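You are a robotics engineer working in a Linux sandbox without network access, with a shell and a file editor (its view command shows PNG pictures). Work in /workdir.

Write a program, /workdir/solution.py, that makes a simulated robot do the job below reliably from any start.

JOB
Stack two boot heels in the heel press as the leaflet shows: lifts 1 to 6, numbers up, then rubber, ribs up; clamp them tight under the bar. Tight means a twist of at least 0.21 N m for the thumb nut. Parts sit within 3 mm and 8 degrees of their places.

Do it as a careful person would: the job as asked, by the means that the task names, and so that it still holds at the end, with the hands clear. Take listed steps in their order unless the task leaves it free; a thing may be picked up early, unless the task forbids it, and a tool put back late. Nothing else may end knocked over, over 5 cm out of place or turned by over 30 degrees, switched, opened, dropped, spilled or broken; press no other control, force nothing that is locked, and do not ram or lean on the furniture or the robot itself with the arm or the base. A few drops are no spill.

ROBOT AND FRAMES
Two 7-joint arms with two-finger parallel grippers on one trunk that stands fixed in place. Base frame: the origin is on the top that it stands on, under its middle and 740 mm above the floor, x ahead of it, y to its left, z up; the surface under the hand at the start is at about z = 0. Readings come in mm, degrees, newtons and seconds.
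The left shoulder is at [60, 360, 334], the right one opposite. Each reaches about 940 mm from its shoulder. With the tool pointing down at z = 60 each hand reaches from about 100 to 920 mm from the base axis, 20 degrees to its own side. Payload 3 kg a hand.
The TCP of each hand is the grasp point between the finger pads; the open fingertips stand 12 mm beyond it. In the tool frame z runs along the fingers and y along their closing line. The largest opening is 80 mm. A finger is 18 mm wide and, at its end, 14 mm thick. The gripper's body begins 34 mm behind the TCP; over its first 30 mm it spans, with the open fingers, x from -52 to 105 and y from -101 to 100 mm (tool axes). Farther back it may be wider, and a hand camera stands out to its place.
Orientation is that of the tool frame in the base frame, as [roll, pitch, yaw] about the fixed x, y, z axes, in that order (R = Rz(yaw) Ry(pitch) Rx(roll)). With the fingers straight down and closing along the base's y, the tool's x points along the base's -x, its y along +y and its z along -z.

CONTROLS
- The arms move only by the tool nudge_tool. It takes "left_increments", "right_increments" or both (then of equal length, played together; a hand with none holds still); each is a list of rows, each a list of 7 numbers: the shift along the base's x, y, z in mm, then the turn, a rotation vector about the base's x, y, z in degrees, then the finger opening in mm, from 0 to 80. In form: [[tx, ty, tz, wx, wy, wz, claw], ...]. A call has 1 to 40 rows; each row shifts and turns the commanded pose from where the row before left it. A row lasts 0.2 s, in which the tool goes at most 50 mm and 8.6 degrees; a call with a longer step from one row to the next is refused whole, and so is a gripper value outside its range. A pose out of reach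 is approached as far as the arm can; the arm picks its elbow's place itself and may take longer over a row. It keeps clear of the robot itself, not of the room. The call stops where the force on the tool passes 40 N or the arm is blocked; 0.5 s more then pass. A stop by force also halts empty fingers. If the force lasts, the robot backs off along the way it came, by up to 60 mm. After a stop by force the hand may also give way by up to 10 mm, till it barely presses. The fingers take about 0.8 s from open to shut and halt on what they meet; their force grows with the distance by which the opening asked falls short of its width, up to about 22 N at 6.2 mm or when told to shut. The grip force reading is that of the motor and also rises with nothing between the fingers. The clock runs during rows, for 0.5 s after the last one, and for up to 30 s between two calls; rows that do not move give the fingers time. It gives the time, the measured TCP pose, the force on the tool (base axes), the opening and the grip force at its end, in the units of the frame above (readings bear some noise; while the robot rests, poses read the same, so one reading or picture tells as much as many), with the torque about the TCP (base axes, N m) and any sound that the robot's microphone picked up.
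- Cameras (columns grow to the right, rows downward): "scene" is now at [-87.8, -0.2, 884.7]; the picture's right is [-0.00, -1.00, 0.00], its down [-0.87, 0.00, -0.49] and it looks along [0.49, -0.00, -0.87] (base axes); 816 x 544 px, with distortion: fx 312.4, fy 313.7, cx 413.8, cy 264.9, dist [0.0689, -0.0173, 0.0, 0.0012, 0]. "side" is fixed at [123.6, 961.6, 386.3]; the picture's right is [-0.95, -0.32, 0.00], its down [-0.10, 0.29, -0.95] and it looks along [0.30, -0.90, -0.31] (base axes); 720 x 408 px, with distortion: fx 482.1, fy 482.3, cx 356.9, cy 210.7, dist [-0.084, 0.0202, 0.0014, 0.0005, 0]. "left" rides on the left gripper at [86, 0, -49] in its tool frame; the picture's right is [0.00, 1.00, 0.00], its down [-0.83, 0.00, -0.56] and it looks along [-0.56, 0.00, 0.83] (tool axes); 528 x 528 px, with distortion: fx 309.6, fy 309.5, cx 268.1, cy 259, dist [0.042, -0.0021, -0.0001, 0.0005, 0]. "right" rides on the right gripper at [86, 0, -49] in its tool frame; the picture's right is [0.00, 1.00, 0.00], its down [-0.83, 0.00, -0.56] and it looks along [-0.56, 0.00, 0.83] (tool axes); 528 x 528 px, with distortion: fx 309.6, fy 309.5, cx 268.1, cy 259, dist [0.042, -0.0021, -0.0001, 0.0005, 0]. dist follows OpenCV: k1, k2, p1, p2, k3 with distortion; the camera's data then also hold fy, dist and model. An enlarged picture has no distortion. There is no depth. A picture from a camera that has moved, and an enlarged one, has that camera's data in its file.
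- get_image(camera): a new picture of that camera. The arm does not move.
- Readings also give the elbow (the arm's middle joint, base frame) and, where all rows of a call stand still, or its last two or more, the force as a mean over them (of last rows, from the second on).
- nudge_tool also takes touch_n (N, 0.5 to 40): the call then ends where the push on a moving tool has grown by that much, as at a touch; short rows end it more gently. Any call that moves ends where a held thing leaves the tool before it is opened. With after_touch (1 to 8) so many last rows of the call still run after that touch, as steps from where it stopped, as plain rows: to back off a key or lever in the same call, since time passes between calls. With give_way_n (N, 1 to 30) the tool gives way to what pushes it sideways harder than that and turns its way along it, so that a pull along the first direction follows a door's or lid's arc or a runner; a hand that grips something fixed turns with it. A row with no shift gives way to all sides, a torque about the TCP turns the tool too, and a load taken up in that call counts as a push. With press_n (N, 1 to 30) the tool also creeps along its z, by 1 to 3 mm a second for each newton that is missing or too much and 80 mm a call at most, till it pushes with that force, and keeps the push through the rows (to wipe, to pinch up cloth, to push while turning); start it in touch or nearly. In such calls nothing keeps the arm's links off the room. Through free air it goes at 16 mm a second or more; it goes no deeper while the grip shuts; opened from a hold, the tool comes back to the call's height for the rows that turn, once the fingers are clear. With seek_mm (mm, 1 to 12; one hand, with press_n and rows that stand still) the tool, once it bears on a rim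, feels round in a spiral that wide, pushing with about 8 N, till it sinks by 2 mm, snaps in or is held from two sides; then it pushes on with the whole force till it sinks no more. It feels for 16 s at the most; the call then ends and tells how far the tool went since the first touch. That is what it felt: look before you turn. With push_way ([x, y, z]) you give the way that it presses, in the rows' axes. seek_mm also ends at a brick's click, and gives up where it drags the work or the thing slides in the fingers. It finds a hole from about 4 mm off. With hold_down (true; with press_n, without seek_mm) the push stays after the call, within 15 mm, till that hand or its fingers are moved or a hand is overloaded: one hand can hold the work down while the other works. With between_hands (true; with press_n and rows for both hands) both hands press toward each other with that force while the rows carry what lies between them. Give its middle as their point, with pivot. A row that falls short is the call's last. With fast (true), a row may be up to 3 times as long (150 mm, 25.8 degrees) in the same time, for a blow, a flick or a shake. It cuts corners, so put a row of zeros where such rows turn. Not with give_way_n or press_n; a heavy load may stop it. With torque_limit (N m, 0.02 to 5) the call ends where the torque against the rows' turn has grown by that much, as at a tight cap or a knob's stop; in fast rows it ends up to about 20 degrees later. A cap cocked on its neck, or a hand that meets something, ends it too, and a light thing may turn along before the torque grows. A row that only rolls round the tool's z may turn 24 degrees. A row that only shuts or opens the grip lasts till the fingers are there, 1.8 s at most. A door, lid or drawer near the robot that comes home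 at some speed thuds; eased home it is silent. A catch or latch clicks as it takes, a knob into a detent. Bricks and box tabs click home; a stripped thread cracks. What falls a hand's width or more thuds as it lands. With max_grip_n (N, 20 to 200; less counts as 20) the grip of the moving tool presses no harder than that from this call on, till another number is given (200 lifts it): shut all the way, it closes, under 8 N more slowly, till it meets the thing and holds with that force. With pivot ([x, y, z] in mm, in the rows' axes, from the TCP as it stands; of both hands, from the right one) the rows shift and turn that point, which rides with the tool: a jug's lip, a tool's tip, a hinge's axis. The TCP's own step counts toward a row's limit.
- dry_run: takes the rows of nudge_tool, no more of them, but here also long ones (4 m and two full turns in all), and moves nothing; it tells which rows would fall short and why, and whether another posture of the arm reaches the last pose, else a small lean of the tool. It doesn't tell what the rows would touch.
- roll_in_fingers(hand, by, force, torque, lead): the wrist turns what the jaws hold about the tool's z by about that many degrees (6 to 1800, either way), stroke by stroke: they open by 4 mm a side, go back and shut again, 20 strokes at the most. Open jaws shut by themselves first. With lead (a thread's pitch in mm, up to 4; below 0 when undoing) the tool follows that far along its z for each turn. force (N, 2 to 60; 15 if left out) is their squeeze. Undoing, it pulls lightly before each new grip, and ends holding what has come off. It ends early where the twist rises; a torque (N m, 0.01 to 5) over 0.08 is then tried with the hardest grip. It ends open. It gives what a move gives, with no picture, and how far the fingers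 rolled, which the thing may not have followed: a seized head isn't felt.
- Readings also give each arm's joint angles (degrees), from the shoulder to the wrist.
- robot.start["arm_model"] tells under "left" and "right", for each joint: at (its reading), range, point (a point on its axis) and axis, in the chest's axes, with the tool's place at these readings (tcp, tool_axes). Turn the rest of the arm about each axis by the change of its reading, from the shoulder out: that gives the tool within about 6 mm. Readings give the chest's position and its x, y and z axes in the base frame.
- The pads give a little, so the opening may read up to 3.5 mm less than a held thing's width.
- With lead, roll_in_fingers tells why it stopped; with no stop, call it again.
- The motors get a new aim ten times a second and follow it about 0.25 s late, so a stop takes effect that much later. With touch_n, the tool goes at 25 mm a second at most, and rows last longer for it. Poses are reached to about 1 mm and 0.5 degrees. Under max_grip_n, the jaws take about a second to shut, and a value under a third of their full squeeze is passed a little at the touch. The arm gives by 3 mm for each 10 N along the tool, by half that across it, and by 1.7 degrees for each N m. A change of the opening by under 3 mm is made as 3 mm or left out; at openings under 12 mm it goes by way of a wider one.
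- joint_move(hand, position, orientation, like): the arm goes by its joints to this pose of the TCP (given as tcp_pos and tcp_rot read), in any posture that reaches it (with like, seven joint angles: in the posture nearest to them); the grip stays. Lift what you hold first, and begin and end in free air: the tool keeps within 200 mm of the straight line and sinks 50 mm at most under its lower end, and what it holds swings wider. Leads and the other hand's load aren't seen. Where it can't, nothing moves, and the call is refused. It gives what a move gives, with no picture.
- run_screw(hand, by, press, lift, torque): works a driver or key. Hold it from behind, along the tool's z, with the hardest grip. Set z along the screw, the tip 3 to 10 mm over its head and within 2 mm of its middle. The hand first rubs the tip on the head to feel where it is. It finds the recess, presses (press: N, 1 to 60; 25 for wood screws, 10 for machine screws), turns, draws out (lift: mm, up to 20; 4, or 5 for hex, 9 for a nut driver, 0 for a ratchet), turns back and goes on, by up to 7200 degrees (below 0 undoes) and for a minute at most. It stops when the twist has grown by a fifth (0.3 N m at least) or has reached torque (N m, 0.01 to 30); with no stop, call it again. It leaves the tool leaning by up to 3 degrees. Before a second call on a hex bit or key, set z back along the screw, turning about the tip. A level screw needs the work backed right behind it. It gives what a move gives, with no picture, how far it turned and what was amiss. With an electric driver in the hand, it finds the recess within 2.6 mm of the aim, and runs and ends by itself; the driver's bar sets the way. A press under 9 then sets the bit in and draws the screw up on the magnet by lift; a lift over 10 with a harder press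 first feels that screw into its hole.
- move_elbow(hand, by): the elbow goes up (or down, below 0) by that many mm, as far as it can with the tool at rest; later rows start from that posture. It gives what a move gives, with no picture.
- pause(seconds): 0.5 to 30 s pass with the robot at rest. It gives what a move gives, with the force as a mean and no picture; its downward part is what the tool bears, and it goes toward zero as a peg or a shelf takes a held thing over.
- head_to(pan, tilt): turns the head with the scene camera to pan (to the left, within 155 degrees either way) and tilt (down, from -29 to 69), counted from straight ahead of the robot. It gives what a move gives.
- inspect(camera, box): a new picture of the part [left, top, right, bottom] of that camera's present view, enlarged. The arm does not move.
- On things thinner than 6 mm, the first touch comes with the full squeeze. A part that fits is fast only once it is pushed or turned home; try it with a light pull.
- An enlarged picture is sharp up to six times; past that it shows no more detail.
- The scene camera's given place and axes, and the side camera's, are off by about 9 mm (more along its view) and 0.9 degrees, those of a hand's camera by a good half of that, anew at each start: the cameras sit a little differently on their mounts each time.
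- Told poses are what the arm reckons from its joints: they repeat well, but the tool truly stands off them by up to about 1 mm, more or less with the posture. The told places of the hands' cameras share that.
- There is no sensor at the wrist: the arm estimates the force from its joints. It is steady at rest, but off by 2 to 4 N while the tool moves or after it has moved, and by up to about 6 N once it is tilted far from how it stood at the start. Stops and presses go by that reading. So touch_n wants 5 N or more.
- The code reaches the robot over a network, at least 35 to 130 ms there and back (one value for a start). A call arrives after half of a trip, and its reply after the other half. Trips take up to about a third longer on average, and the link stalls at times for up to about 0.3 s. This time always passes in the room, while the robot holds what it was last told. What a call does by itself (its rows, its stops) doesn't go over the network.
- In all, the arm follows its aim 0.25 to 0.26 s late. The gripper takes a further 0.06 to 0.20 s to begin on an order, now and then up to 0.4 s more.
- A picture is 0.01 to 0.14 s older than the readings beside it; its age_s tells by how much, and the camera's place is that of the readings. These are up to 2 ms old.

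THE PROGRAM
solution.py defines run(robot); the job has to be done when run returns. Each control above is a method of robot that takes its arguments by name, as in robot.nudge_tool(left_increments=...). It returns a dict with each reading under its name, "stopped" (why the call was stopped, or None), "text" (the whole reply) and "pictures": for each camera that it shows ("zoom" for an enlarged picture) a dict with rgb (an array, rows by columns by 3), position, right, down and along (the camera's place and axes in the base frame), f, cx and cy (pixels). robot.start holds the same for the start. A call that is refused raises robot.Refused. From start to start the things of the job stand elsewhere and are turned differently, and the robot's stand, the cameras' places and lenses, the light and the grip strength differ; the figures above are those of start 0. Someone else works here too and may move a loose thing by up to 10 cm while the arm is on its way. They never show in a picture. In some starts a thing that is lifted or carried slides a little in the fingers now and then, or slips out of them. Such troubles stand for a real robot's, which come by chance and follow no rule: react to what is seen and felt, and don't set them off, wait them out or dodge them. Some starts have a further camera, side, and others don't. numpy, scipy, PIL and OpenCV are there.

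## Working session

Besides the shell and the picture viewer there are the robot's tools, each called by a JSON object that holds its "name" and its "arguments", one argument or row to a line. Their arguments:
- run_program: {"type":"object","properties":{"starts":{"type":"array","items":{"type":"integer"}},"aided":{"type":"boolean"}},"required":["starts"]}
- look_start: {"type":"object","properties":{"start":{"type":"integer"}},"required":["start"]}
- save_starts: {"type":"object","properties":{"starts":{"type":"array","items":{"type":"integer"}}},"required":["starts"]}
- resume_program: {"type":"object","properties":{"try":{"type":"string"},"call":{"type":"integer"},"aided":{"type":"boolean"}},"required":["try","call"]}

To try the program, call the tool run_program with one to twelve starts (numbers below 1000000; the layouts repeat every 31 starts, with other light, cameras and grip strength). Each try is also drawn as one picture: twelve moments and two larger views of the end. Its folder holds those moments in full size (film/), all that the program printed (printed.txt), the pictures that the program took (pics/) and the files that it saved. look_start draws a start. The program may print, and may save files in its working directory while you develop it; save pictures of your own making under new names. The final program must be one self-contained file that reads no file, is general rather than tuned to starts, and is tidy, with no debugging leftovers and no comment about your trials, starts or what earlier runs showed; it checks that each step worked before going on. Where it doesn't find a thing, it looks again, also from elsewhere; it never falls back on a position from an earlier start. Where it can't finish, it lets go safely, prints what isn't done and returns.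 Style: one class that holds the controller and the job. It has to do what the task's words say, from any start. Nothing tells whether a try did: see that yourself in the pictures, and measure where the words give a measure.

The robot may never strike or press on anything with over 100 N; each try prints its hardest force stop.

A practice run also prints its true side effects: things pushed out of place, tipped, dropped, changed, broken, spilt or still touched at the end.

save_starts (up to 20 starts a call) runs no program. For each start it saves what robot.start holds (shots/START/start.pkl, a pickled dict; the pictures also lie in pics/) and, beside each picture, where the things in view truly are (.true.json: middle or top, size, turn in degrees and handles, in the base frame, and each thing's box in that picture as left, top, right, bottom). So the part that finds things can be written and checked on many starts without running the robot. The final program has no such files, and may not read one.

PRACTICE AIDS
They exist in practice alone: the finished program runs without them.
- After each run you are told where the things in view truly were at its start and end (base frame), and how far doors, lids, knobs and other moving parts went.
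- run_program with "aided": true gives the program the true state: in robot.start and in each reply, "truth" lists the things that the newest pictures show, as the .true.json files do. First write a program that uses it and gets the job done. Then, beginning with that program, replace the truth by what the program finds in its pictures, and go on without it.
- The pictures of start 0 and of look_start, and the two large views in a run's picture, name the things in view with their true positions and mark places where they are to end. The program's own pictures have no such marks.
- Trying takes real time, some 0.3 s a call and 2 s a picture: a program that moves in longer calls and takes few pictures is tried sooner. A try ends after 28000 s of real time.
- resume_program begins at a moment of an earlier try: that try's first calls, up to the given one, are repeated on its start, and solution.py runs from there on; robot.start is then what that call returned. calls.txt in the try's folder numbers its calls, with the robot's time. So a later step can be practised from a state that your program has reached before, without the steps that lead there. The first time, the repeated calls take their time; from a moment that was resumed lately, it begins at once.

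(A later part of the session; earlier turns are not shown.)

```bash
cd /workdir/dev; sed -n 1,420p src/b_job.py
```

```text
# ---------------------------------------------------------------------------- the job

CRUISE = 135.0                      # height of the TCP between places
ROOM = 7.0                          # by how much open fingers are wider than a part
PITCH, NUT_RUN = 1.25, 8.0          # of the studs' thread; from its start down to the bar
TIGHT = 0.21                        # N m
LYING = (3, 3, 0, 0, 0, 4)          # how far off a guess may be, for a thing flat on the table
POINT_DOWN = pose(turn=(0, 180, 0))
MEETING = pose((400, 0, 380))       # where one hand takes a part from the other
NEEDED = dict.fromkeys(HEEL, 2) | {"bar": 1, "nut": 2}
SYMMETRY = dict.fromkeys(HEEL, (0,)) | {"bar": (0, 180), "nut": range(0, 360, 20)}


def stance(yaw, lean, place=(0, 0, 0)):
    """A tool pose, pointing down, turned by yaw and leaning so that its camera rises."""
    return pose(place, yaw * UP) @ pose(turn=(0, lean, 0)) @ POINT_DOWN


def tip_depth(lean):
    """How far the fingertips reach below the TCP."""
    return 12 * np.cos(np.radians(lean)) + 9 * abs(np.sin(np.radians(lean)))


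def pinch(kind, yaw, lean, cost, uses, offset=0):
    """A way to hold a thing between the fingers, with their tips just off the table. Its leeway is
    how far short of that they may stop."""
    x, y, _ = carry(pose(turn=-yaw * UP), SHAPES[kind].rim[:, 0]).T
    between = y[abs(x - offset) < 10]
    place = (offset, (between.min() + between.max()) / 2, tip_depth(lean) + 1.3)
    return Record(tool=pose(turn=yaw * UP) @ stance(0, lean, place), width=np.ptp(between), cost=cost,
                  uses=uses, leeway=2.5)


def dab(kind, yaw, lean):
    """A way to set the fingertips on a thing's top, near its rim."""
    width, _, height = SHAPES[kind].size
    place = (np.sign(lean) * (width / 2 - 10), 0, height + tip_depth(lean) + 1)
    return Record(tool=pose(turn=yaw * UP) @ stance(0, lean, place), width=0, cost=8,
                  uses={"slide"}, leeway=2.5)


def grips(kind):
    """Ways to take a thing, the handiest first, and their uses: to seat it in the press, which
    needs its holes in sight; to carry it elsewhere; or to slide it over the table."""
    ways = []
    if kind == "bar":
        for lean in (10, 20, 30, 42):
            cost = abs(lean - 20) / 8
            ways += [pinch(kind, 0, lean, cost, {"slide"}, offset) for offset in (80, 103)]
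            for offset in np.arange(-16, min(60, 91 - lean), 12):
                holes_hidden = offset > 1.3 * lean - 20
                ways.append(pinch(kind, 0, lean, cost + abs(offset + 4) / 6 + 3 * holes_hidden,
                                  {"seat", "slide"}, offset))
        return sorted(ways, key=lambda way: way.cost)
    if kind == "nut":
        ways += [pinch(kind, 0, lean, lean / 12, {"seat", "carry"}) for lean in (0, 15, 30, 42)]
    else:
        for yaw, lean in product((90, 0, 180, -90), range(-30, 51, 10)):
            uses = {"seat", "carry"} if lean >= -10 else {"carry"}
            ways.append(pinch(kind, yaw, lean, abs(lean - 20) / 8 + 2 * (yaw != 90), uses))
    ways += [dab(kind, yaw, lean) for yaw in ([0] if kind == "nut" else range(0, 360, 30)) for lean in (-20, 30, 42)]
    return sorted(ways, key=lambda way: way.cost)


def snatches(kind, frame):
    """Ways to take a thing that lies askew by two opposite points of its rim, with the fingertips
    well below these."""
    rim, height, ways = SHAPES[kind].rim, SHAPES[kind].size[2], []
    for yaw, offset in product(range(0, 360, 15), (0, -40, 40) if kind == "bar" else (0, -8, 8)):
        heading = inv(frame) @ pose(carry(frame, height / 2 * UP[None])[0], yaw * UP)
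        x, y, z = carry(inv(heading), rim[:, 0] * (1, 1, 0) + height / 2 * UP).T
        between = np.flatnonzero(abs(x - offset) < 9)
        if not len(between):
            continue
        ends, closing = between[y[between].argsort()[[0, -1]]], heading[:3, 1]
        width = np.ptp(y[ends]) + height * abs(closing[2])
        on_finger_edge = abs(x[ends] - offset) > 6
        skew = abs(rim[ends, 1] @ closing) @ on_finger_edge + 2 * np.ptp(z[ends]) / (width + 1)
        for lean in (-15, 0, 20, 40) if 20 < width < 70 and skew < 0.8 else ():
            place = (offset, y[ends].mean(), z[ends].min() - height / 2 + tip_depth(lean) - 5)
            ways.append(Record(tool=heading @ stance(0, lean, place), width=width, uses={"carry"}, leeway=9.5,
                               cost=15 * skew + abs(lean - 20) / 15 + bool(offset)))
    return sorted(ways, key=lambda way: way.cost)


def seats():
    """Each part's place in the press, in the leaflet's order."""
    def seat(kind, side, place, entry, slack=2.8):
        """entry: the top of what it goes onto. slack, proud: how far above its place it may
        stop, and does stand. tried: whether a part has set out for it. twists: felt on it."""
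        return Record(kind=kind, side=side, frame=pose(place), entry=entry, slack=slack,
                      proud=NUT_RUN * (kind == "nut"), tried=False, twists=[])

    height, sides = PLATE_TOP, (1, -1)
    for kind in HEEL:
        size = SHAPES[kind].size
        for side in sides:
            yield seat(kind, side, (side * HEEL_X, FLAT_EDGE_Y + size[1] / 2, height), PIN_TOP)
        height += size[2]
    yield seat("bar", 0, (0, STUD_Y, height), STUD_TOP)
    for side in sides:
        yield seat("nut", side, (side * STUD_X, STUD_Y, height + SHAPES["bar"].size[2]), STUD_TOP, 11)


GRIPS = {kind: grips(kind) for kind in NEEDED}


class HeelPressJob:
    """Drives both arms and does the job. A step that fails raises RuntimeError."""

    def __init__(self, robot):
        self.robot = robot
        self.now = dict(robot.start)
        self.lenses = {}
        for camera in (*HANDS, "scene"):
            picture = robot.start["pictures"][camera]
            lens = self.lenses[camera] = self.lens_of(picture)
            lens.size, lens.mount = np.array(picture["rgb"].shape[1::-1]), np.eye(4)
            lens.eye = inv(self.carrier(camera)) @ lens.eye
        self.opening, self.slant = dict.fromkeys(HANDS, 80.0), dict.fromkeys(HANDS, UP)
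        self.aim = {hand: self.tool(hand) for hand in HANDS}
        self.press = self.home = self.leaflet = self.held = self.trying = None
        self.last_handled = None
        self.seats, self.loose, self.placed, self.shunned = list(seats()), [], [], []
        self.surveyed = False
        self.random = np.random.default_rng(0)

    # ------------------------------------------------------------------------ readings

    def call(self, control, **arguments):
        """Uses a control, keeps its readings, and checks that a held thing is still there."""
        reply = getattr(self.robot, control)(**arguments)
        self.now.update(reply)
        if held := self.held:
            self.last_handled = self.tool(held.hand)[:3, 3] * (1, 1, 0)
            if (self.width(held.hand) < 0.6 * held.width
                    or f"({held.hand} hand): the held thing left" in str(reply.get("stopped"))):
                self.held = None
                raise RuntimeError(f"the {held.kind} slipped out of the fingers")
        return reply

    def tool(self, hand):
        turn = Rotation.from_euler("xyz", self.now[f"{hand}_tcp_rot"], degrees=True)
        return pose(self.now[f"{hand}_tcp_pos"], turn.as_rotvec(degrees=True))

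    def joints(self, hand):
        return np.array(self.now[f"{hand}_joint angles"], float)

    def width(self, hand):
        return self.now[f"{hand}_gripper_width"]

    def spheres_now(self, hand):
        """The whole arm as spheres (x, y, z, radius)."""
        spheres = np.r_[ARM_SPHERES, gripper_spheres(self.width(hand))]
        return np.c_[arm_spheres(hand, self.joints(hand), spheres), spheres[:, 4]]

    # ------------------------------------------------------------------------ the room

    def place_of(self, seat):
        return raised(self.press @ seat.frame, max(0, seat.proud))

    def things(self, apart_from=None):
        """Boxes round the loose parts and those in the press."""
        return ([body(thing.kind, thing.frame) for thing in self.loose if thing is not apart_from]
                + [body(seat.kind, self.place_of(seat)) for seat in self.placed if seat is not apart_from])

    def posts(self):
        """Boxes round the press's studs and pins."""
        posts = [(side * STUD_X, STUD_Y, STUD_TOP, 4) for side in (-1, 1)]
        posts += [(side * HEEL_X + pin * PIN_X, FLAT_EDGE_Y + PIN_INSET, PIN_TOP, 2)
                  for side, pin in product((-1, 1), repeat=2)]
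        return [box((x, y, top / 2), (radius, radius, top / 2 + 1), radius, self.press)
                for x, y, top, radius in posts]

    def fixtures(self):
        """Boxes round the press, the leaflet and all that stands behind the work."""
        boxes = [box((900, 0, 135), (450, 1200, 135)), box((720, 0, 500), (100, 1500, 500))]
        if self.leaflet is not None:
            page, foot = self.leaflet @ pose(turn=(LEAFLET_SLOPE, 0, 0)), self.leaflet[:3, 3]
            boxes = [box((0, 148, -15), (214, 152, 19), 0, page),
                     box((0, 90, 20), (214, 70, 25), 0, self.leaflet),
                     box((foot[0] + 260, 0, 500), (100, 1500, 500)),
                     box((foot[0] + 170, self.press[1, 3] - 950, 135), (200, 500, 135))]
        if self.press is not None:
            boxes += self.posts() + [body("press", self.press)]
        return boxes + ARM_BASES

    def arm_gap(self, hand, joints, others):
        """How clear the arm is of itself, the mast, the room and the other arm: a row for each of
        its postures, a column for each of the other arm's."""
        spheres = np.r_[ARM_SPHERES, HAND_SPHERES[WRIST_SPHERES]]
        centres, links, radii = arm_spheres(hand, joints, spheres), spheres[:, 0], spheres[:, 4]
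        inner, outer = np.nonzero((links[:, None] <= 1) & (links >= 4) | (links[:, None] <= 3) & (links == 7))
        own = norm(centres[:, inner] - centres[:, outer], axis=2) - radii[inner] - radii[outer]
        mast = np.hypot(centres[..., 0] + 10, centres[..., 1]) - radii - 45
        upper = (links >= 2) & (links < 7)
        room = gaps(self.fixtures() + [box((0, 0, 0), (2000, 2000, 20))], centres[:, upper], radii[upper])
        apart = [(cdist(centres.reshape(-1, 3), other) - radii).min(1).reshape(-1, len(radii)) - radii
                 for other in arm_spheres(OTHER[hand], others, spheres)]
        return np.minimum(np.min([own.min(1), mast.min(1), room - 10], 0), np.min(apart, 2) - 8).T

    @staticmethod
    def hand_gap(tools, opening, boxes, load=None):
        """How clear the gripper, with its load, is of the boxes at these tool poses."""
        spheres = gripper_spheres(opening)[:, 1:]
        if load:
            half = SHAPES[load.kind].size / 2
            filling = grid(*[(span - 8, (span - 8) / np.ceil(span / 20)) for span in half[:2]], 0)
            centres = carry(load.hold, filling + half * UP)
            spheres = np.r_[spheres, np.c_[centres, np.full(len(centres), 11)]]
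        return gaps(boxes, carry(tools, spheres[:, :3]), spheres[:, 3])

    # ------------------------------------------------------------------------ planning

    def strain(self, hand, joints):
        """How awkward each posture is, with the other arm parked in each of its ways."""
        slack = np.minimum(joints - JOINT_LOW, JOINT_HIGH - joints)
        awkward = ((joints[:, 2] / 55) ** 2 + (joints[:, 4] / 70) ** 2
                   + np.maximum(0, 14 - slack).sum(1) / 6 + np.maximum(0, 45 - joints[:, 3]) / 8)
        gap, easiest = np.zeros((len(joints), len(PARKED))), awkward.argsort()[:40]
        gap[easiest] = self.arm_gap(hand, joints[easiest], PARKED)
        return np.where(gap > 6, awkward[:, None] + np.maximum(0, 35 - gap) / 6, np.inf)

    def posture(self, hand, high, low=None):
        """The easiest posture at a tool pose from which the arm also gets down to a lower one,
        and its cost, for each way of parking the other arm; None if there is none."""
        joints = solve_joints(hand, high)
        below = joints if low is None else solve_joints(hand, low)
        if not (len(joints) and len(below)):
            return None
        changes = cdist(joints, below)
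        costs = np.maximum(self.strain(hand, joints), self.strain(hand, below)[changes.argmin(1)])
        costs += np.maximum(0, changes.min(1, keepdims=True) - 35) / 5
        costs += [0.3 * (not self.parked(OTHER[hand], parking)) for parking in range(len(PARKED))]
        if costs.min() < 20:
            return Record(joints=joints[costs.argmin(0)], costs=costs.min(0))

    def descents(self, hand, low, opening, boxes, highest=None):
        """The way down to a tool pose, as a list of one or none: along the tool, or else plumb
        and ending at most so much above it."""
        slant = low[:3, 2] / low[2, 2] if highest is None else UP
        heights = np.arange(0, CRUISE - low[2, 3], 3.0)
        tools = pose(np.outer(heights, slant)) @ low
        clear = self.hand_gap(tools, opening, boxes)
        last = np.flatnonzero(clear < (1 if highest is None else 2.5)).max(initial=-1) + 1
        way = 3 * last <= (highest or 0) and self.posture(hand, tools[-1], tools[last])
        if not way:
            return []
        way.hand, way.low, way.stop, way.slant = hand, low, heights[last], slant
        failures = sum(other.hand == hand and near(other.low, low, 12, 12) for other in self.shunned)
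        way.costs += np.maximum(0, way.costs - 6)
        way.costs += max(0, 6 - clear[last:].min()) ** 2 / 7 + way.stop / 8 + 5 * failures
        return [way]

    def access(self, thing, frame, highest=None):
        """A function that tells a hand's ways to hold a thing at a pose with its grip of some rank."""
        boxes = [solid for solid in self.fixtures() + self.things(apart_from=thing)
                 if carry(solid.frame, solid.half[None] * UP)[0, 2] > frame[2, 3] + 3]

        @cache
        def ways(hand, rank):
            grip = GRIPS[thing.kind][rank]
            return [way for turn in SYMMETRY[thing.kind] for way in self.descents(
                hand, frame @ pose(turn=turn * UP) @ grip.tool, grip.width + ROOM, boxes, highest)]
        return ways

    def access_to_seat(self, thing, seat):
        """The same for a seat, where a part may be let go once it is well on its pins or studs."""
        goal = self.press @ seat.frame
        return self.access(thing, goal, max(0.0, seat.entry - 12 - goal[2, 3]))

    @staticmethod
    def transfer(grips, source, target, use="seat"):
        """The best hand, grip and postures to take a thing from one pose to another."""
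        best = Record(cost=np.inf)
        for (rank, grip), hand in product(enumerate(grips), HANDS):
            if grip.cost < best.cost and use in grip.uses:
                for pick in source(hand, rank):
                    for put in target(hand, rank):
                        costs = grip.cost + pick.costs + put.costs
                        if costs.min() < best.cost and (use != "slide" or near(pick.low, put.low, np.inf, 1)):
                            best = Record(hand=hand, grip=grip, pick=pick, put=put, cost=costs.min(),
                                          parking=costs.argmin(), use=use)
        return best

    def free_places(self, thing):
        """Some handy poses on the table with room for a thing."""
        middle, radius = self.press[1, 3], norm(SHAPES[thing.kind].size[:2]) / 2 + 3
        places = pose(grid((180, 10), (300, 10), 0) + (290, middle - 20, 0), -90 * UP)
        clear = gaps(self.fixtures() + self.things(apart_from=thing), places[:, None, :3, 3], radius)
        return scattered(places[clear > 0], (360, middle - 260, 0), 70)

    def slides(self, thing):
        """Some poses that a thing can be slid to: the bar toward the right arm, a small part
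        away from what is nearest to it."""
        start, boxes = thing.frame, self.fixtures() + self.things(apart_from=thing)
        outline = SHAPES[thing.kind].rim[::3, 0]
        places = around(start, (180, 60), (40, 20)) if thing.kind == "bar" else around(start, (60, 15), (60, 15))
        sweeps = np.linspace(start, places, 12, axis=1)[:, 2:]
        clear = gaps([solid for solid in boxes if not solid.skin], carry(sweeps, outline), 3).min(1)
        places = places[(clear > 0) & (gaps(boxes, carry(places, outline), 3) > 0)]
        if thing.kind == "bar":
            return scattered(places, start[:3, 3] + (60, -200, 0), 70)
        outward = abs(places[:, 1, 3] - self.press[1, 3])
        places = places[outward < max(300, abs(start - self.press)[1, 3] + 10)]
        trials = start[:3, 3] + circle(0, 0, 40, 20)
        return scattered(places, 3 * trials[gaps(boxes, trials[:, None], 0).argmax()] - 2 * start[:3, 3], 25)

    def hand_passes(self, slide):
        """Whether the hand stays clear of the press's posts and the arms' bases all along a slide."""
        tools = np.linspace(slide.pick.low, slide.put.low, 12)
        return self.hand_gap(tools, slide.grip.width + ROOM, self.posts() + ARM_BASES).min() > 0

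    def plan(self, thing, seat):
        """The transfer of a thing to its seat or, where two are much easier than one, to a free place."""
        if askew(thing.frame):
            return self.plan_rescue(thing)
        source, target = self.access(thing, thing.frame), self.access_to_seat(thing, seat)
        best = self.transfer(GRIPS[thing.kind], source, target)
        least, free = best.cost - 7, [] if thing.kind == "bar" else self.free_places(thing)
        relays = [(place, "carry", 3) for place in free]
        relays += [(place, "slide", 3 if thing.kind == "bar" else 14) for place in self.slides(thing)]
        relays += [(place @ pose(turn=turn * UP), "carry", 22) for turn in (90, 180, 270) for place in free]
        for place, use, good_enough in relays:
            if least > good_enough:
                halfway = self.access(thing, place)
                first = self.transfer(GRIPS[thing.kind], source, halfway, use)
                if first.cost < least and (use == "carry" or self.hand_passes(first)):
                    if (cost := first.cost + self.transfer(GRIPS[thing.kind], halfway, target).cost) < least:
                        best, least = first, cost - 2
        return best if best.cost < np.inf else self.plan_rescue(thing)

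    def plan_rescue(self, thing):
        """How to lift a part that lies askew or hemmed in, and lay it on a free place."""
        grips, rim = snatches(thing.kind, thing.frame), SHAPES[thing.kind].rim[:, 0] * (1, 1, 0)
        boxes = self.fixtures() + self.things(apart_from=thing) + [box((0, 0, -50), (2000, 2000, 50))]
        boxes = [Record(**vars(solid) | {"skin": solid.skin - 2}) for solid in boxes]

        def access(frame, highest):
            return cache(lambda hand, rank: self.descents(hand, frame @ grips[rank].tool,
                                                          grips[rank].width + ROOM, boxes, highest))

        tilt = turn_of(inv(levelled(thing.frame)) @ thing.frame)
        rest = pose(turn=tilt * 50 / max(50, norm(tilt)))
        rest, source = raised(rest, -carry(rest, rim)[:, 2].min()), access(thing.frame, 9)
        plans = [self.transfer(grips, source, access(place @ pose(turn=turn * UP) @ rest, 15), "carry")
                 for place in self.free_places(thing)[:3] for turn in range(0, 360, 180 if thing.kind == "bar" else 60)]
        if all(plan.cost == np.inf for plan in plans):
            raise RuntimeError(f"neither hand gets at the {thing.kind}")
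        return min(plans, key=lambda plan: plan.cost)

    def plan_handover(self):
        """How the other hand takes the held part from behind, in the air, and lays it down."""
        held, hand, best = self.held, OTHER[self.held.hand], Record(cost=np.inf)
        places = [self.access(held, place @ pose(turn=turn * UP))
                  for place in self.free_places(held)[:3] for turn in (0, 90, 180, 270)]
        for rank, grip in enumerate(GRIPS[held.kind]):
            crosswise = abs(held.plan.grip.tool[:3, 1] @ grip.tool[:3, 1]) < 0.5
            if not (grip.width and crosswise and 0 < grip.tool[2, 0] < 0.4):
                continue
            put = min((way for ways in places for way in ways(hand, rank)),
                      key=lambda way: way.costs.min(), default=None)
            for spin in range(0, 360, 30) if put else ():
                frame = MEETING @ pose(turn=(90 if hand == "left" else -90, 0, 0)) @ pose(turn=spin * UP)
                low = frame @ turned_over(held.kind) @ grip.tool
                give = self.posture(held.hand, frame @ inv(held.hold))
                take = give and self.posture(hand, low @ pose(-90 * UP), low)
                if take and (cost := give.costs[held.plan.parking] + take.costs.min() + put.costs.min()) < best.cost:
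                    best = Record(hand=hand, grip=grip, put=put, use="carry", parking=put.costs.argmin(), cost=cost,
                                  give=give.joints[held.plan.parking], take=take.joints[take.costs.argmin()])
        if best.cost == np.inf:
            raise RuntimeError(f"the hands have no room to turn the {held.kind} over")
        return best

    def plan_strokes(self, seat):
        """The hand, grip and posture that give long, easy strokes clockwise on a nut."""
        ways, best = self.access(seat, self.press @ seat.frame, 0), Record(cost=np.inf)
        for (rank, grip), hand in product(enumerate(GRIPS["nut"]), HANDS):
            for first in ways(hand, rank) if grip.width else ():
                costs = first.costs
                for sweep in range(20, 121, 20):
                    turned = first.low @ inv(grip.tool) @ pose(turn=-sweep * UP) @ grip.tool
                    there = [way.costs for way in ways(hand, rank) if near(way.low, turned, 1, 1)]
                    costs = np.maximum(costs, there[0] if there else np.inf)
                    if (cost := grip.cost + costs.min() + 240 / sweep) < best.cost:
                        best = Record(grip=grip, way=first, sweep=sweep, cost=cost, parking=costs.argmin())
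        if best.cost == np.inf:
            raise RuntimeError("neither hand has room to turn the nut")
        return best

    def clearance(self, hand, joints):
        """How clear of everything the arm, its hand and its load are in each of these postures."""
        other_fingers = box((0, 0, -5), (32, 55, 25), 0, self.tool(OTHER[hand]))
        boxes = self.fixtures() + self.things() + [box((0, 0, 0), (2000, 2000, 40)), other_fingers]
        load = self.held if self.held and self.held.hand == hand else None
        return np.minimum(self.arm_gap(hand, joints, self.joints(OTHER[hand])[None])[:, 0],
                          self.hand_gap(tool_at(hand, joints), self.opening[hand], boxes, load))

    def leg_is_clear(self, hand, start, end, margin):
        joints = np.linspace(start, end, 3 + int(abs(end - start).max() / 4))
        tips = tool_at(hand, joints)[:, :3, 3]
        return (norm(tips - np.linspace(tips[0], tips[-1], len(tips)), axis=1).max() < 150
                and tips[:, 2].min() > tips[[0, -1], 2].min() - 30
                and self.clearance(hand, joints).min() > margin)

    def stopovers(self, hand, ends, margin):
        """Clear postures for a way between two others: upright ones, and such farther ahead at each end."""
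        line, (fold, share) = np.linspace(*ends, 400), self.random.random((2, 400, 1))
        upright = np.c_[line[:, 0] + 0.8 * line[:, 2], (0, 0, 120, 0, 60) + fold * (-40, 0, 30, 0, 20), line[:, 6]]
        groups = [line + np.minimum(1.4 * share, 1) * (upright - line) + self.random.normal(0, 10, (400, 7))]
        for end, tool in zip(ends, tool_at(hand, ends)):
            shifts = product((0, 90, 200), [0], (60, 200))
            joints = np.concatenate([solve_joints(hand, pose(shift) @ tool) for shift in shifts])
            groups.append(joints[norm(joints - end, axis=1).argsort()[:60]])
        groups = [np.clip(group, JOINT_LOW, JOINT_HIGH) for group in groups if len(group)]
        return np.concatenate([self.random.permutation(group[self.clearance(hand, group) > margin])[:50]
                               for group in groups])
```

```bash
cd /workdir/dev; sed -n 421,800p src/b_job.py
```

```text
    def route(self, hand, goal, direct):
        """Postures that lead to the goal by clear legs, if any: the shortest way through scattered ones."""
        ends = np.array([self.joints(hand), goal])
        margin = min(20, self.clearance(hand, ends).min() - 3)
        if direct and self.leg_is_clear(hand, *ends, margin):
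            return [goal]
        nodes = np.r_[ends, self.stopovers(hand, ends, margin + 10)]
        lengths, checked = norm(nodes[:, None] - nodes, axis=2) + 25, set()
        lengths[0, 1] = lengths[1, 0] = 0
        for _ in range(900):
            toward_goal = dijkstra(lengths, indices=1, return_predecessors=True)[1]
            if toward_goal[0] < 0:
                break
            path = [0]
            while path[-1] != 1:
                path.append(toward_goal[path[-1]])
            for leg in zip(path, path[1:]):
                if leg not in checked and not self.leg_is_clear(hand, *nodes[list(leg)], margin):
                    lengths[leg] = lengths[leg[::-1]] = 0
                    break
                checked.add(leg)
            else:
                return nodes[path[1:]]
        return []

    # ------------------------------------------------------------------------ moving

    def nudge(self, hand, rows, **options):
        rows = [[*map(float, row), float(self.opening[hand])] for row in rows]
        return self.call("nudge_tool", **{f"{hand}_increments": rows}, **options)

    def glide(self, hand, goal, step=25.0, settle=2, **options):
        """Moves the tool in a straight line. Tells whether it arrived."""
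        start = self.aim[hand]
        change = np.r_[goal[:3, 3] - start[:3, 3], turn_of(goal @ inv(start))]
        parts = int(np.clip(np.ceil(max(norm(change[:3]) / step, norm(change[3:]) / 7.5)), 1, 38))
        stopped = self.nudge(hand, [change / parts] * parts + [np.zeros(6)] * settle, **options)["stopped"]
        if not (stopped or options or near(self.tool(hand), goal, 4, 3)):
            stopped = self.nudge(hand, np.zeros((3, 6)))["stopped"]
        arrived = not stopped and near(self.tool(hand), goal, 4, 3)
        self.aim[hand] = goal if arrived else self.tool(hand)
        return arrived

    def move(self, hand, goal, **options):
        """The same, where the tool has to arrive."""
        if not self.glide(hand, goal, **options):
            raise RuntimeError(f"the {hand} hand did not get there ({self.now['stopped'] or 'out of reach'})")

    def set_fingers(self, hand, opening):
        self.opening[hand] = min(opening, 80)
        self.nudge(hand, np.zeros((2, 6)))

    def hop(self, hand, joints):
        """Takes an arm to a posture in one move of its joints. Tells whether the robot found a way."""
        tool = tool_at(hand, joints)
        angles = Rotation.from_matrix(tool[:3, :3]).as_euler("xyz", degrees=True)
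        try:
            stopped = self.call("joint_move", hand=hand, position=tool[:3, 3].tolist(),
                                orientation=angles.tolist(), like=joints.tolist())["stopped"]
        except self.robot.Refused:
            return False
        self.aim[hand] = self.tool(hand) if stopped else tool
        if stopped:
            raise RuntimeError(f"the {hand} arm was stopped: {stopped}")
        return True

    def swing(self, hand, goal):
        """Takes an arm to a posture by a clear route."""
        for attempt in range(5):
            route = self.route(hand, goal, direct=attempt == 0)
            if len(route) and all(self.hop(hand, joints) for joints in route):
                return
        raise RuntimeError(f"no clear way for the {hand} arm")

    def rise(self, hand):
        """Takes the hand back up the way that it came down; by its joints, if it sticks on that way."""
        tool, slant, self.slant[hand] = self.aim[hand], self.slant[hand], UP
        goal = pose((CRUISE - tool[2, 3]) * slant) @ tool
        if tool[2, 3] < CRUISE - 20 and not self.glide(hand, goal, step=15) and self.aim[hand][2, 3] < CRUISE - 20:
            joints = solve_joints(hand, goal)
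            if self.now["stopped"] or not len(joints):
                raise RuntimeError(f"the {hand} hand does not come up")
            self.swing(hand, joints[norm(joints - self.joints(hand), axis=1).argmin()])

    def travel(self, hand, goal):
        self.rise(hand)
        self.swing(hand, goal)

    def parked(self, hand, parking=slice(None)):
        return (abs(PARKED[parking] - self.joints(hand)).max(-1) < 18).any()

    def park(self, hand):
        if not self.parked(hand):
            self.travel(hand, PARKED[0])

    def reach(self, hand, way, parking):
        """Takes an arm to a planned posture, once the other arm is parked as the plan has it."""
        if not self.parked(OTHER[hand], parking):
            if not self.held:
                self.park(hand)
            self.travel(OTHER[hand], PARKED[parking])
        self.travel(hand, way.joints[parking])

    # ------------------------------------------------------------------------ looking

    @staticmethod
    def lens_of(picture):
        axes = Rotation.from_matrix(np.c_[picture["right"], picture["down"], picture["along"]])
        return Record(eye=pose(picture["position"], axes.as_rotvec(degrees=True)), focal=picture["f"],
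                      centre=np.array([picture["cx"], picture["cy"]]))

    def carrier(self, camera):
        return self.tool(camera) if camera in HANDS else np.eye(4)

    def look(self, camera, centre=None, radius=None):
        """A new picture: the whole view, or the part of it round a point."""
        lens = self.lenses[camera]
        middle, half = lens.size / 2, lens.size / 2
        if centre is not None:
            pixel, scale = project(lens, carry(inv(self.carrier(camera)), centre[None]))
            half = half * min(1, radius / scale[0] / half.min())
            middle = np.clip(pixel[0], half, lens.size - half)
        corners = np.r_[middle - half, middle + half].round().astype(int).tolist()
        picture = self.call("inspect", camera=camera, box=corners)["pictures"]["zoom"]
        shot = self.lens_of(picture)
        shot.eye = shot.eye @ lens.mount
        shot.image = picture["rgb"].astype(np.float32)
        shot.slopes = slopes(shot.image, 1.0)
        shot.spheres = np.concatenate([self.spheres_now(hand) for hand in HANDS if hand != camera])
        if camera in HANDS:
            fingers = gripper_spheres(self.width(camera))[len(HAND_SPHERES):]
            shot.spheres = np.r_[shot.spheres, np.c_[carry(self.tool(camera), fingers[:, 1:4]), fingers[:, 4]]]
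        return shot

    def viewpoint(self, hand, target, distance, yaw, lean):
        """A posture in which the hand's camera looks at a point, or None."""
        tool = stance(yaw, lean)
        tool[:3, 3] = target - carry(tool @ self.lenses[hand].eye, distance * UP[None])[0]
        if self.hand_gap(tool, 80, self.fixtures()) > 25:
            return self.posture(hand, tool)

    def look_from(self, hand, view, target, radius):
        """A picture from a viewpoint, or None if the arm does not get there."""
        try:
            self.reach(hand, view, view.costs.argmin())
        except RuntimeError:
            return None
        self.set_fingers(hand, 80)
        return self.look(hand, target, radius)

    def look_over(self, target, distance=280):
        """A picture of a place from whichever hand sees it best, or None."""
        views = [(view.costs.min() + abs(lean - 30) / 10, hand, view)
                 for hand, yaw, lean in product(HANDS, range(-90, 91, 45), (30, 10))
                 if (view := self.viewpoint(hand, target, distance, yaw, lean))]
        for _, hand, view in sorted(views, key=lambda view: view[0])[:3]:
            if shot := self.look_from(hand, view, target, 0.6 * distance):
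                return shot
        return None

    def sight_press(self, shot, guess, span, spread=(3, 3, 6, 1, 1, 2)):
        """The press as a picture shows it, searched for within span of the guess, or None. Once the
        bar hides most of the plate, the bar has the last word."""
        if span > 20:
            guess = search(shot, "press", around(guess, (span, 7), (span, 7), yaw=(36, 4)), 7)
        if span:
            guess = search(shot, "press", around(guess, (16, 2), (16, 2), yaw=(5, 1)), 2)
        load = [body(self.held.kind, self.tool(self.held.hand) @ self.held.hold)] if self.held else []
        stacks = [body(seat.kind, guess @ inv(self.press) @ self.place_of(seat)) for seat in self.placed]
        plate = fit(shot, "press", guess, spread, load + stacks)
        seen = plate.frame if plate.match > 0.7 and plate.seen > (0.3 if span else 0.14) else None
        for seat in (seat for seat in self.placed if seat.kind == "bar"):
            bar = fit(shot, "bar", guess @ seat.frame, spread, load)
            if bar.seen > 0.25 and bar.match > 0.75 and (seen is None or not near(seen @ seat.frame, bar.frame, 1.8, 1)):
                seen = bar.frame @ inv(seat.frame)
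        return seen

    def find_press(self):
        """Finds the press with the head's camera, giving that sighting, else with the hands' cameras."""
        whole = self.look("scene")
        for y in (200, 400, 0):
            guess = search(whole, "press", around(pose((240, y, 0), -90 * UP), (160, 8), (120, 8), yaw=(40, 5)), 8)
            shot = self.look("scene", guess[:3, 3], 170)
            self.press = self.sight_press(shot, guess, 20)
            if self.press is not None:
                return [(shot, fit(shot, "press", levelled(self.press), (3, 3, 12, 0, 0, 2), reach=4).frame)]
        for y in (400, 200, 0, -200):
            shot = self.look_over(np.array([240.0, y, 0]), 400)
            self.press = shot and self.sight_press(shot, pose((240, y, 0), -90 * UP), 140)
            if self.press is not None:
                return []
        raise RuntimeError("the press is nowhere to be seen")

    def find_leaflet(self):
        guess = pose((540, self.press[1, 3], 4), -90 * UP)
        shot = self.look("scene", guess[:3, 3] + (60, 0, 100), 290)
        self.leaflet = search(shot, "leaflet", around(guess, (180, 6), (114, 6), yaw=(12, 2)), 6)

    def correct_mount(self, camera, sightings, spread):
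        """Finds how a camera sits on its mount, and where the press stands, from views of the press."""
        lens, corners = self.lenses[camera], np.array(rectangle(232, 96, PLATE_TOP))

        def unpack(x):
            return pose(x[:3], x[3:6]), self.press @ pose((*x[6:8], 0), x[8] * UP)

        def misfit(x):
            mount, press = unpack(x)
            errors = []
            for shot, seen in sightings:
                pixels, scale = project(shot, carry(seen, corners))
                moved = shot.eye @ inv(mount) @ inv(shot.eye) @ press
                errors.append((project(shot, carry(moved, corners))[0] - pixels) * scale[:, None] / 0.4)
            return np.r_[np.ravel(errors), x / spread]

        mount, self.press = unpack(least_squares(misfit, np.zeros(9)).x)
        lens.mount = lens.mount @ mount

    def calibrate(self, from_head):
        """Ties each camera to the arms by looking at the press from several sides."""
        self.press, doubt = levelled(self.press), 20
        for hand in HANDS:
            target = self.press[:3, 3] + PLATE_TOP * UP
            views = []
            for yaw in range(-120, 121, 20):
                choices = (self.viewpoint(hand, target, 240, yaw, lean) for lean in (10, 25, 45))
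                views += islice((view for view in choices if view and view.costs.min() < 4), 1)
            sightings = []
            for index in sorted({0, len(views) // 2, len(views) - 1} if views else ()):
                shot = self.look_from(hand, views[index], target, 140)
                seen = shot and self.sight_press(shot, self.press, 42)
                if seen is not None:
                    sightings.append((shot, seen))
            if sightings:
                self.correct_mount(hand, sightings, (5, 5, 5, 0.5, 0.5, 0.5, doubt, doubt, doubt / 5))
                doubt = 1
            self.park(hand)
        self.correct_mount("scene", from_head, (9, 9, 12, 0.9, 0.9, 0.9, 0.1, 0.1, 0.02))

    def identify(self, shot, spot):
        """The part that lies at a coloured spot, told by its colour, size and holes, or None."""
        colour, fits = colour_of(shot, spot + 9 * UP, 12), []
        for kind in NEEDED:
            if SHAPES[kind].colour == colour:
                turns = 0 if kind == "nut" else (176, 8)
                guess = search(shot, kind, around(pose(spot), (10, 2), (10, 2), yaw=turns), 2)
                fits.append(fit(shot, kind, guess, LYING))
        best = max(fits, key=merit, default=None)
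        return best if best and self.convincing(best, seen=0.7) else None

    @staticmethod
    def convincing(found, seen=0.3, holes=0.55):
        least = {"bar": 0.4, "nut": 0.6, "rubber": 0.65 - found.holes / 8}.get(found.kind, 0.75)
        return found.seen > seen and found.match > least and found.holes >= holes

    def note(self, found):
        self.loose = [thing for thing in self.loose if norm((thing.frame - found.frame)[:2, 3]) > 20] + [found]

    def scan(self, shot, centre, span, doubted=None):
        """Brings the list of parts that lie flat on the table up to date with a picture. A part of
        the doubted kind has to fit closely."""
        strays = [thing for thing in self.loose if askew(thing.frame)]
        blockers = (self.fixtures()[:2] + [body(seat.kind, self.place_of(seat)) for seat in self.placed]
                    + [body(thing.kind, thing.frame) for thing in strays])
        ring = np.array(circle(0, 0, 8, 40))
        self.loose = [thing for thing in self.loose if thing.kind == "bar" or askew(thing.frame)
                      or abs(thing.frame[:3, 3] - centre).max() > span - 40
                      or not visible(shot, carry(thing.frame, ring), blockers).all()]
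        for spot in coloured_spots(shot, centre, span, blockers):
            found = self.identify(shot, spot)
            if found and (found.kind != doubted or found.match > 0.88):
                self.note(found)

    def scan_for_bar(self, shot, centre):
        guess = search(shot, "bar", around(pose(centre, -90 * UP), (112, 4), (112, 4), yaw=(44, 2)), 4)
        found = fit(shot, "bar", guess, LYING)
        if self.convincing(found, seen=0.6):
            self.loose = [thing for thing in self.loose if thing.kind != "bar"] + [found]

    def scan_for_stray(self, shots, kind, centre):
        """Notes a part that has fallen onto or against something. Tells whether there is one."""
        known = self.things()
        for frame in stray_poses(shots, kind, centre, known, self.random):
            fits = []
            for shot in shots:
                face = frame if (inv(frame) @ shot.eye)[2, 3] > 0 else frame @ turned_over(kind)
                fits.append(fit(shot, kind, face, (1, 1, 1, 2, 2, 2), self.posts(), reach=2))
            fits = [found for found in fits if found.seen > 0.5]
            apart = gaps(known, carry(frame, SHAPES[kind].size[None] * UP / 2), 0) > 1
            if apart and any(map(self.convincing, fits)) and min(found.match for found in fits) > 0.55:
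                self.loose.append(Record(kind=kind, frame=frame if askew(frame) else levelled(frame)))
                return True
        return False

    def missing(self):
        known = [thing.kind for thing in self.loose + self.placed]
        return [kind for kind, number in NEEDED.items() if known.count(kind) < number]

    def check_press(self):
        """Finds the press anew, from above."""
        shot = self.look_over(self.press[:3, 3], 300)
        return shot and (self.update_press(shot, span=120) or self.update_press(shot))

    def survey(self, wanted):
        """Looks the table over with the head's camera, then with the hands' while parts are missing."""
        if self.loose:
            self.check_press()
        for hand in HANDS:
            self.park(hand)
        middle, lately = self.press[1, 3], self.last_handled
        if "bar" in self.missing():
            behind = self.press[:3, 3] * (1, 1, 0) + (110, 0, 0)
            self.scan_for_bar(self.look("scene", behind, 200), behind)
        fields = [np.array([x, middle + y, 0]) for x, y in product((190, 420), (-280, 0, 280))]
        fields += [] if lately is None else [lately]
        far, close = [self.look("scene", centre, 200) for centre in fields], []
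        for shot, centre in zip(far, fields):
            self.scan(shot, centre, 210)
        places = [np.array([x, middle + y, 0]) for x, y in product((170, 310, 450), range(-320, 321, 160))]
        if lately is None:
            whole = self.look("scene")
            places.sort(key=lambda place: visible(whole, place + grid((80, 20), (80, 20), 0)).mean())
        else:
            places += [lately + (0, -50, 0), lately + (0, 50, 0)]
            places.sort(key=lambda place: norm(place - lately))
        self.surveyed = True
        for centre in places:
            doubted = wanted if lately is not None and len(close) < 2 else None
            if (self.missing() or doubted and not close) and (shot := self.look_over(centre)):
                self.scan(shot, centre, 190, doubted)
                if "bar" in self.missing():
                    self.scan_for_bar(shot, centre)
                close.append(shot)
                shots = close[-2:] + [far[cdist([centre], fields).argmin()]]
                if lately is not None and wanted in self.missing() and self.scan_for_stray(shots, wanted, centre):
                    return

    # ------------------------------------------------------------------------ handling

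    def sight_loose(self, hand, kind, expected):
        """What a close look shows of a thing that should lie flat at a pose."""
        shot = self.look(hand, expected[:3, 3], 50 + SHAPES[kind].size[0] / 2)
        turns = 0 if kind == "nut" else (6, 1.5)
        guess = search(shot, kind, around(expected, (10, 2), (10, 2), yaw=turns), 2)
        found = fit(shot, kind, guess, (3, 3, 0.7, 0, 0, 4 * bool(turns)))
        found.frame[2, 3] = 0
        if not self.convincing(found, holes=0.4):
            self.scan_for_stray([shot], kind, expected[:3, 3])
            raise RuntimeError(f"the {kind} does not lie as it did")
        if not near(found.frame, expected, 8, 12):
            raise RuntimeError(f"the {kind} has shifted")
        return found.frame, face_down(shot, found)

    def approach(self, thing, plan):
        """Brings the fingers down round a loose thing. Gives its pose, and whether it lies face down."""
        hand, grip, way = plan.hand, plan.grip, plan.pick
        self.trying, self.last_handled = way, thing.frame[:3, 3] * (1, 1, 0)
        self.reach(hand, way, plan.parking)
        self.opening[hand], self.slant[hand] = grip.width + ROOM, way.slant
        self.move(hand, pose(max(45, SHAPES[thing.kind].size[0] / 2) * way.slant) @ way.low)
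        self.loose = [other for other in self.loose if other is not thing]
        frame, overturned = way.low @ inv(grip.tool), False
        if not askew(frame):
            frame, overturned = self.sight_loose(hand, thing.kind, frame)
        low = raised(frame @ grip.tool, max(0, way.stop - 3))
        self.move(hand, pose(20 * way.slant) @ low)
        if not self.glide(hand, low, step=4, touch_n=7):
            if (self.tool(hand) - frame @ grip.tool)[2, 3] > grip.leeway:
                raise RuntimeError(f"a finger met something beside the {thing.kind}")
            self.glide(hand, raised(self.aim[hand], 0.5))
        if any(plumb.costs[plan.parking] < way.costs[plan.parking] + 2
               for plumb in self.descents(hand, low, self.opening[hand], self.fixtures(), 0)):
            self.slant[hand] = UP
        return frame, overturned

    def close_on(self, kind, frame, plan):
        """Shuts the fingers on a thing at a pose. Tells whether they hold it."""
        hand, width = plan.hand, plan.grip.width
        self.set_fingers(hand, 0)
        holding = 0.85 * width < self.width(hand) < width + 4
        if holding:
```

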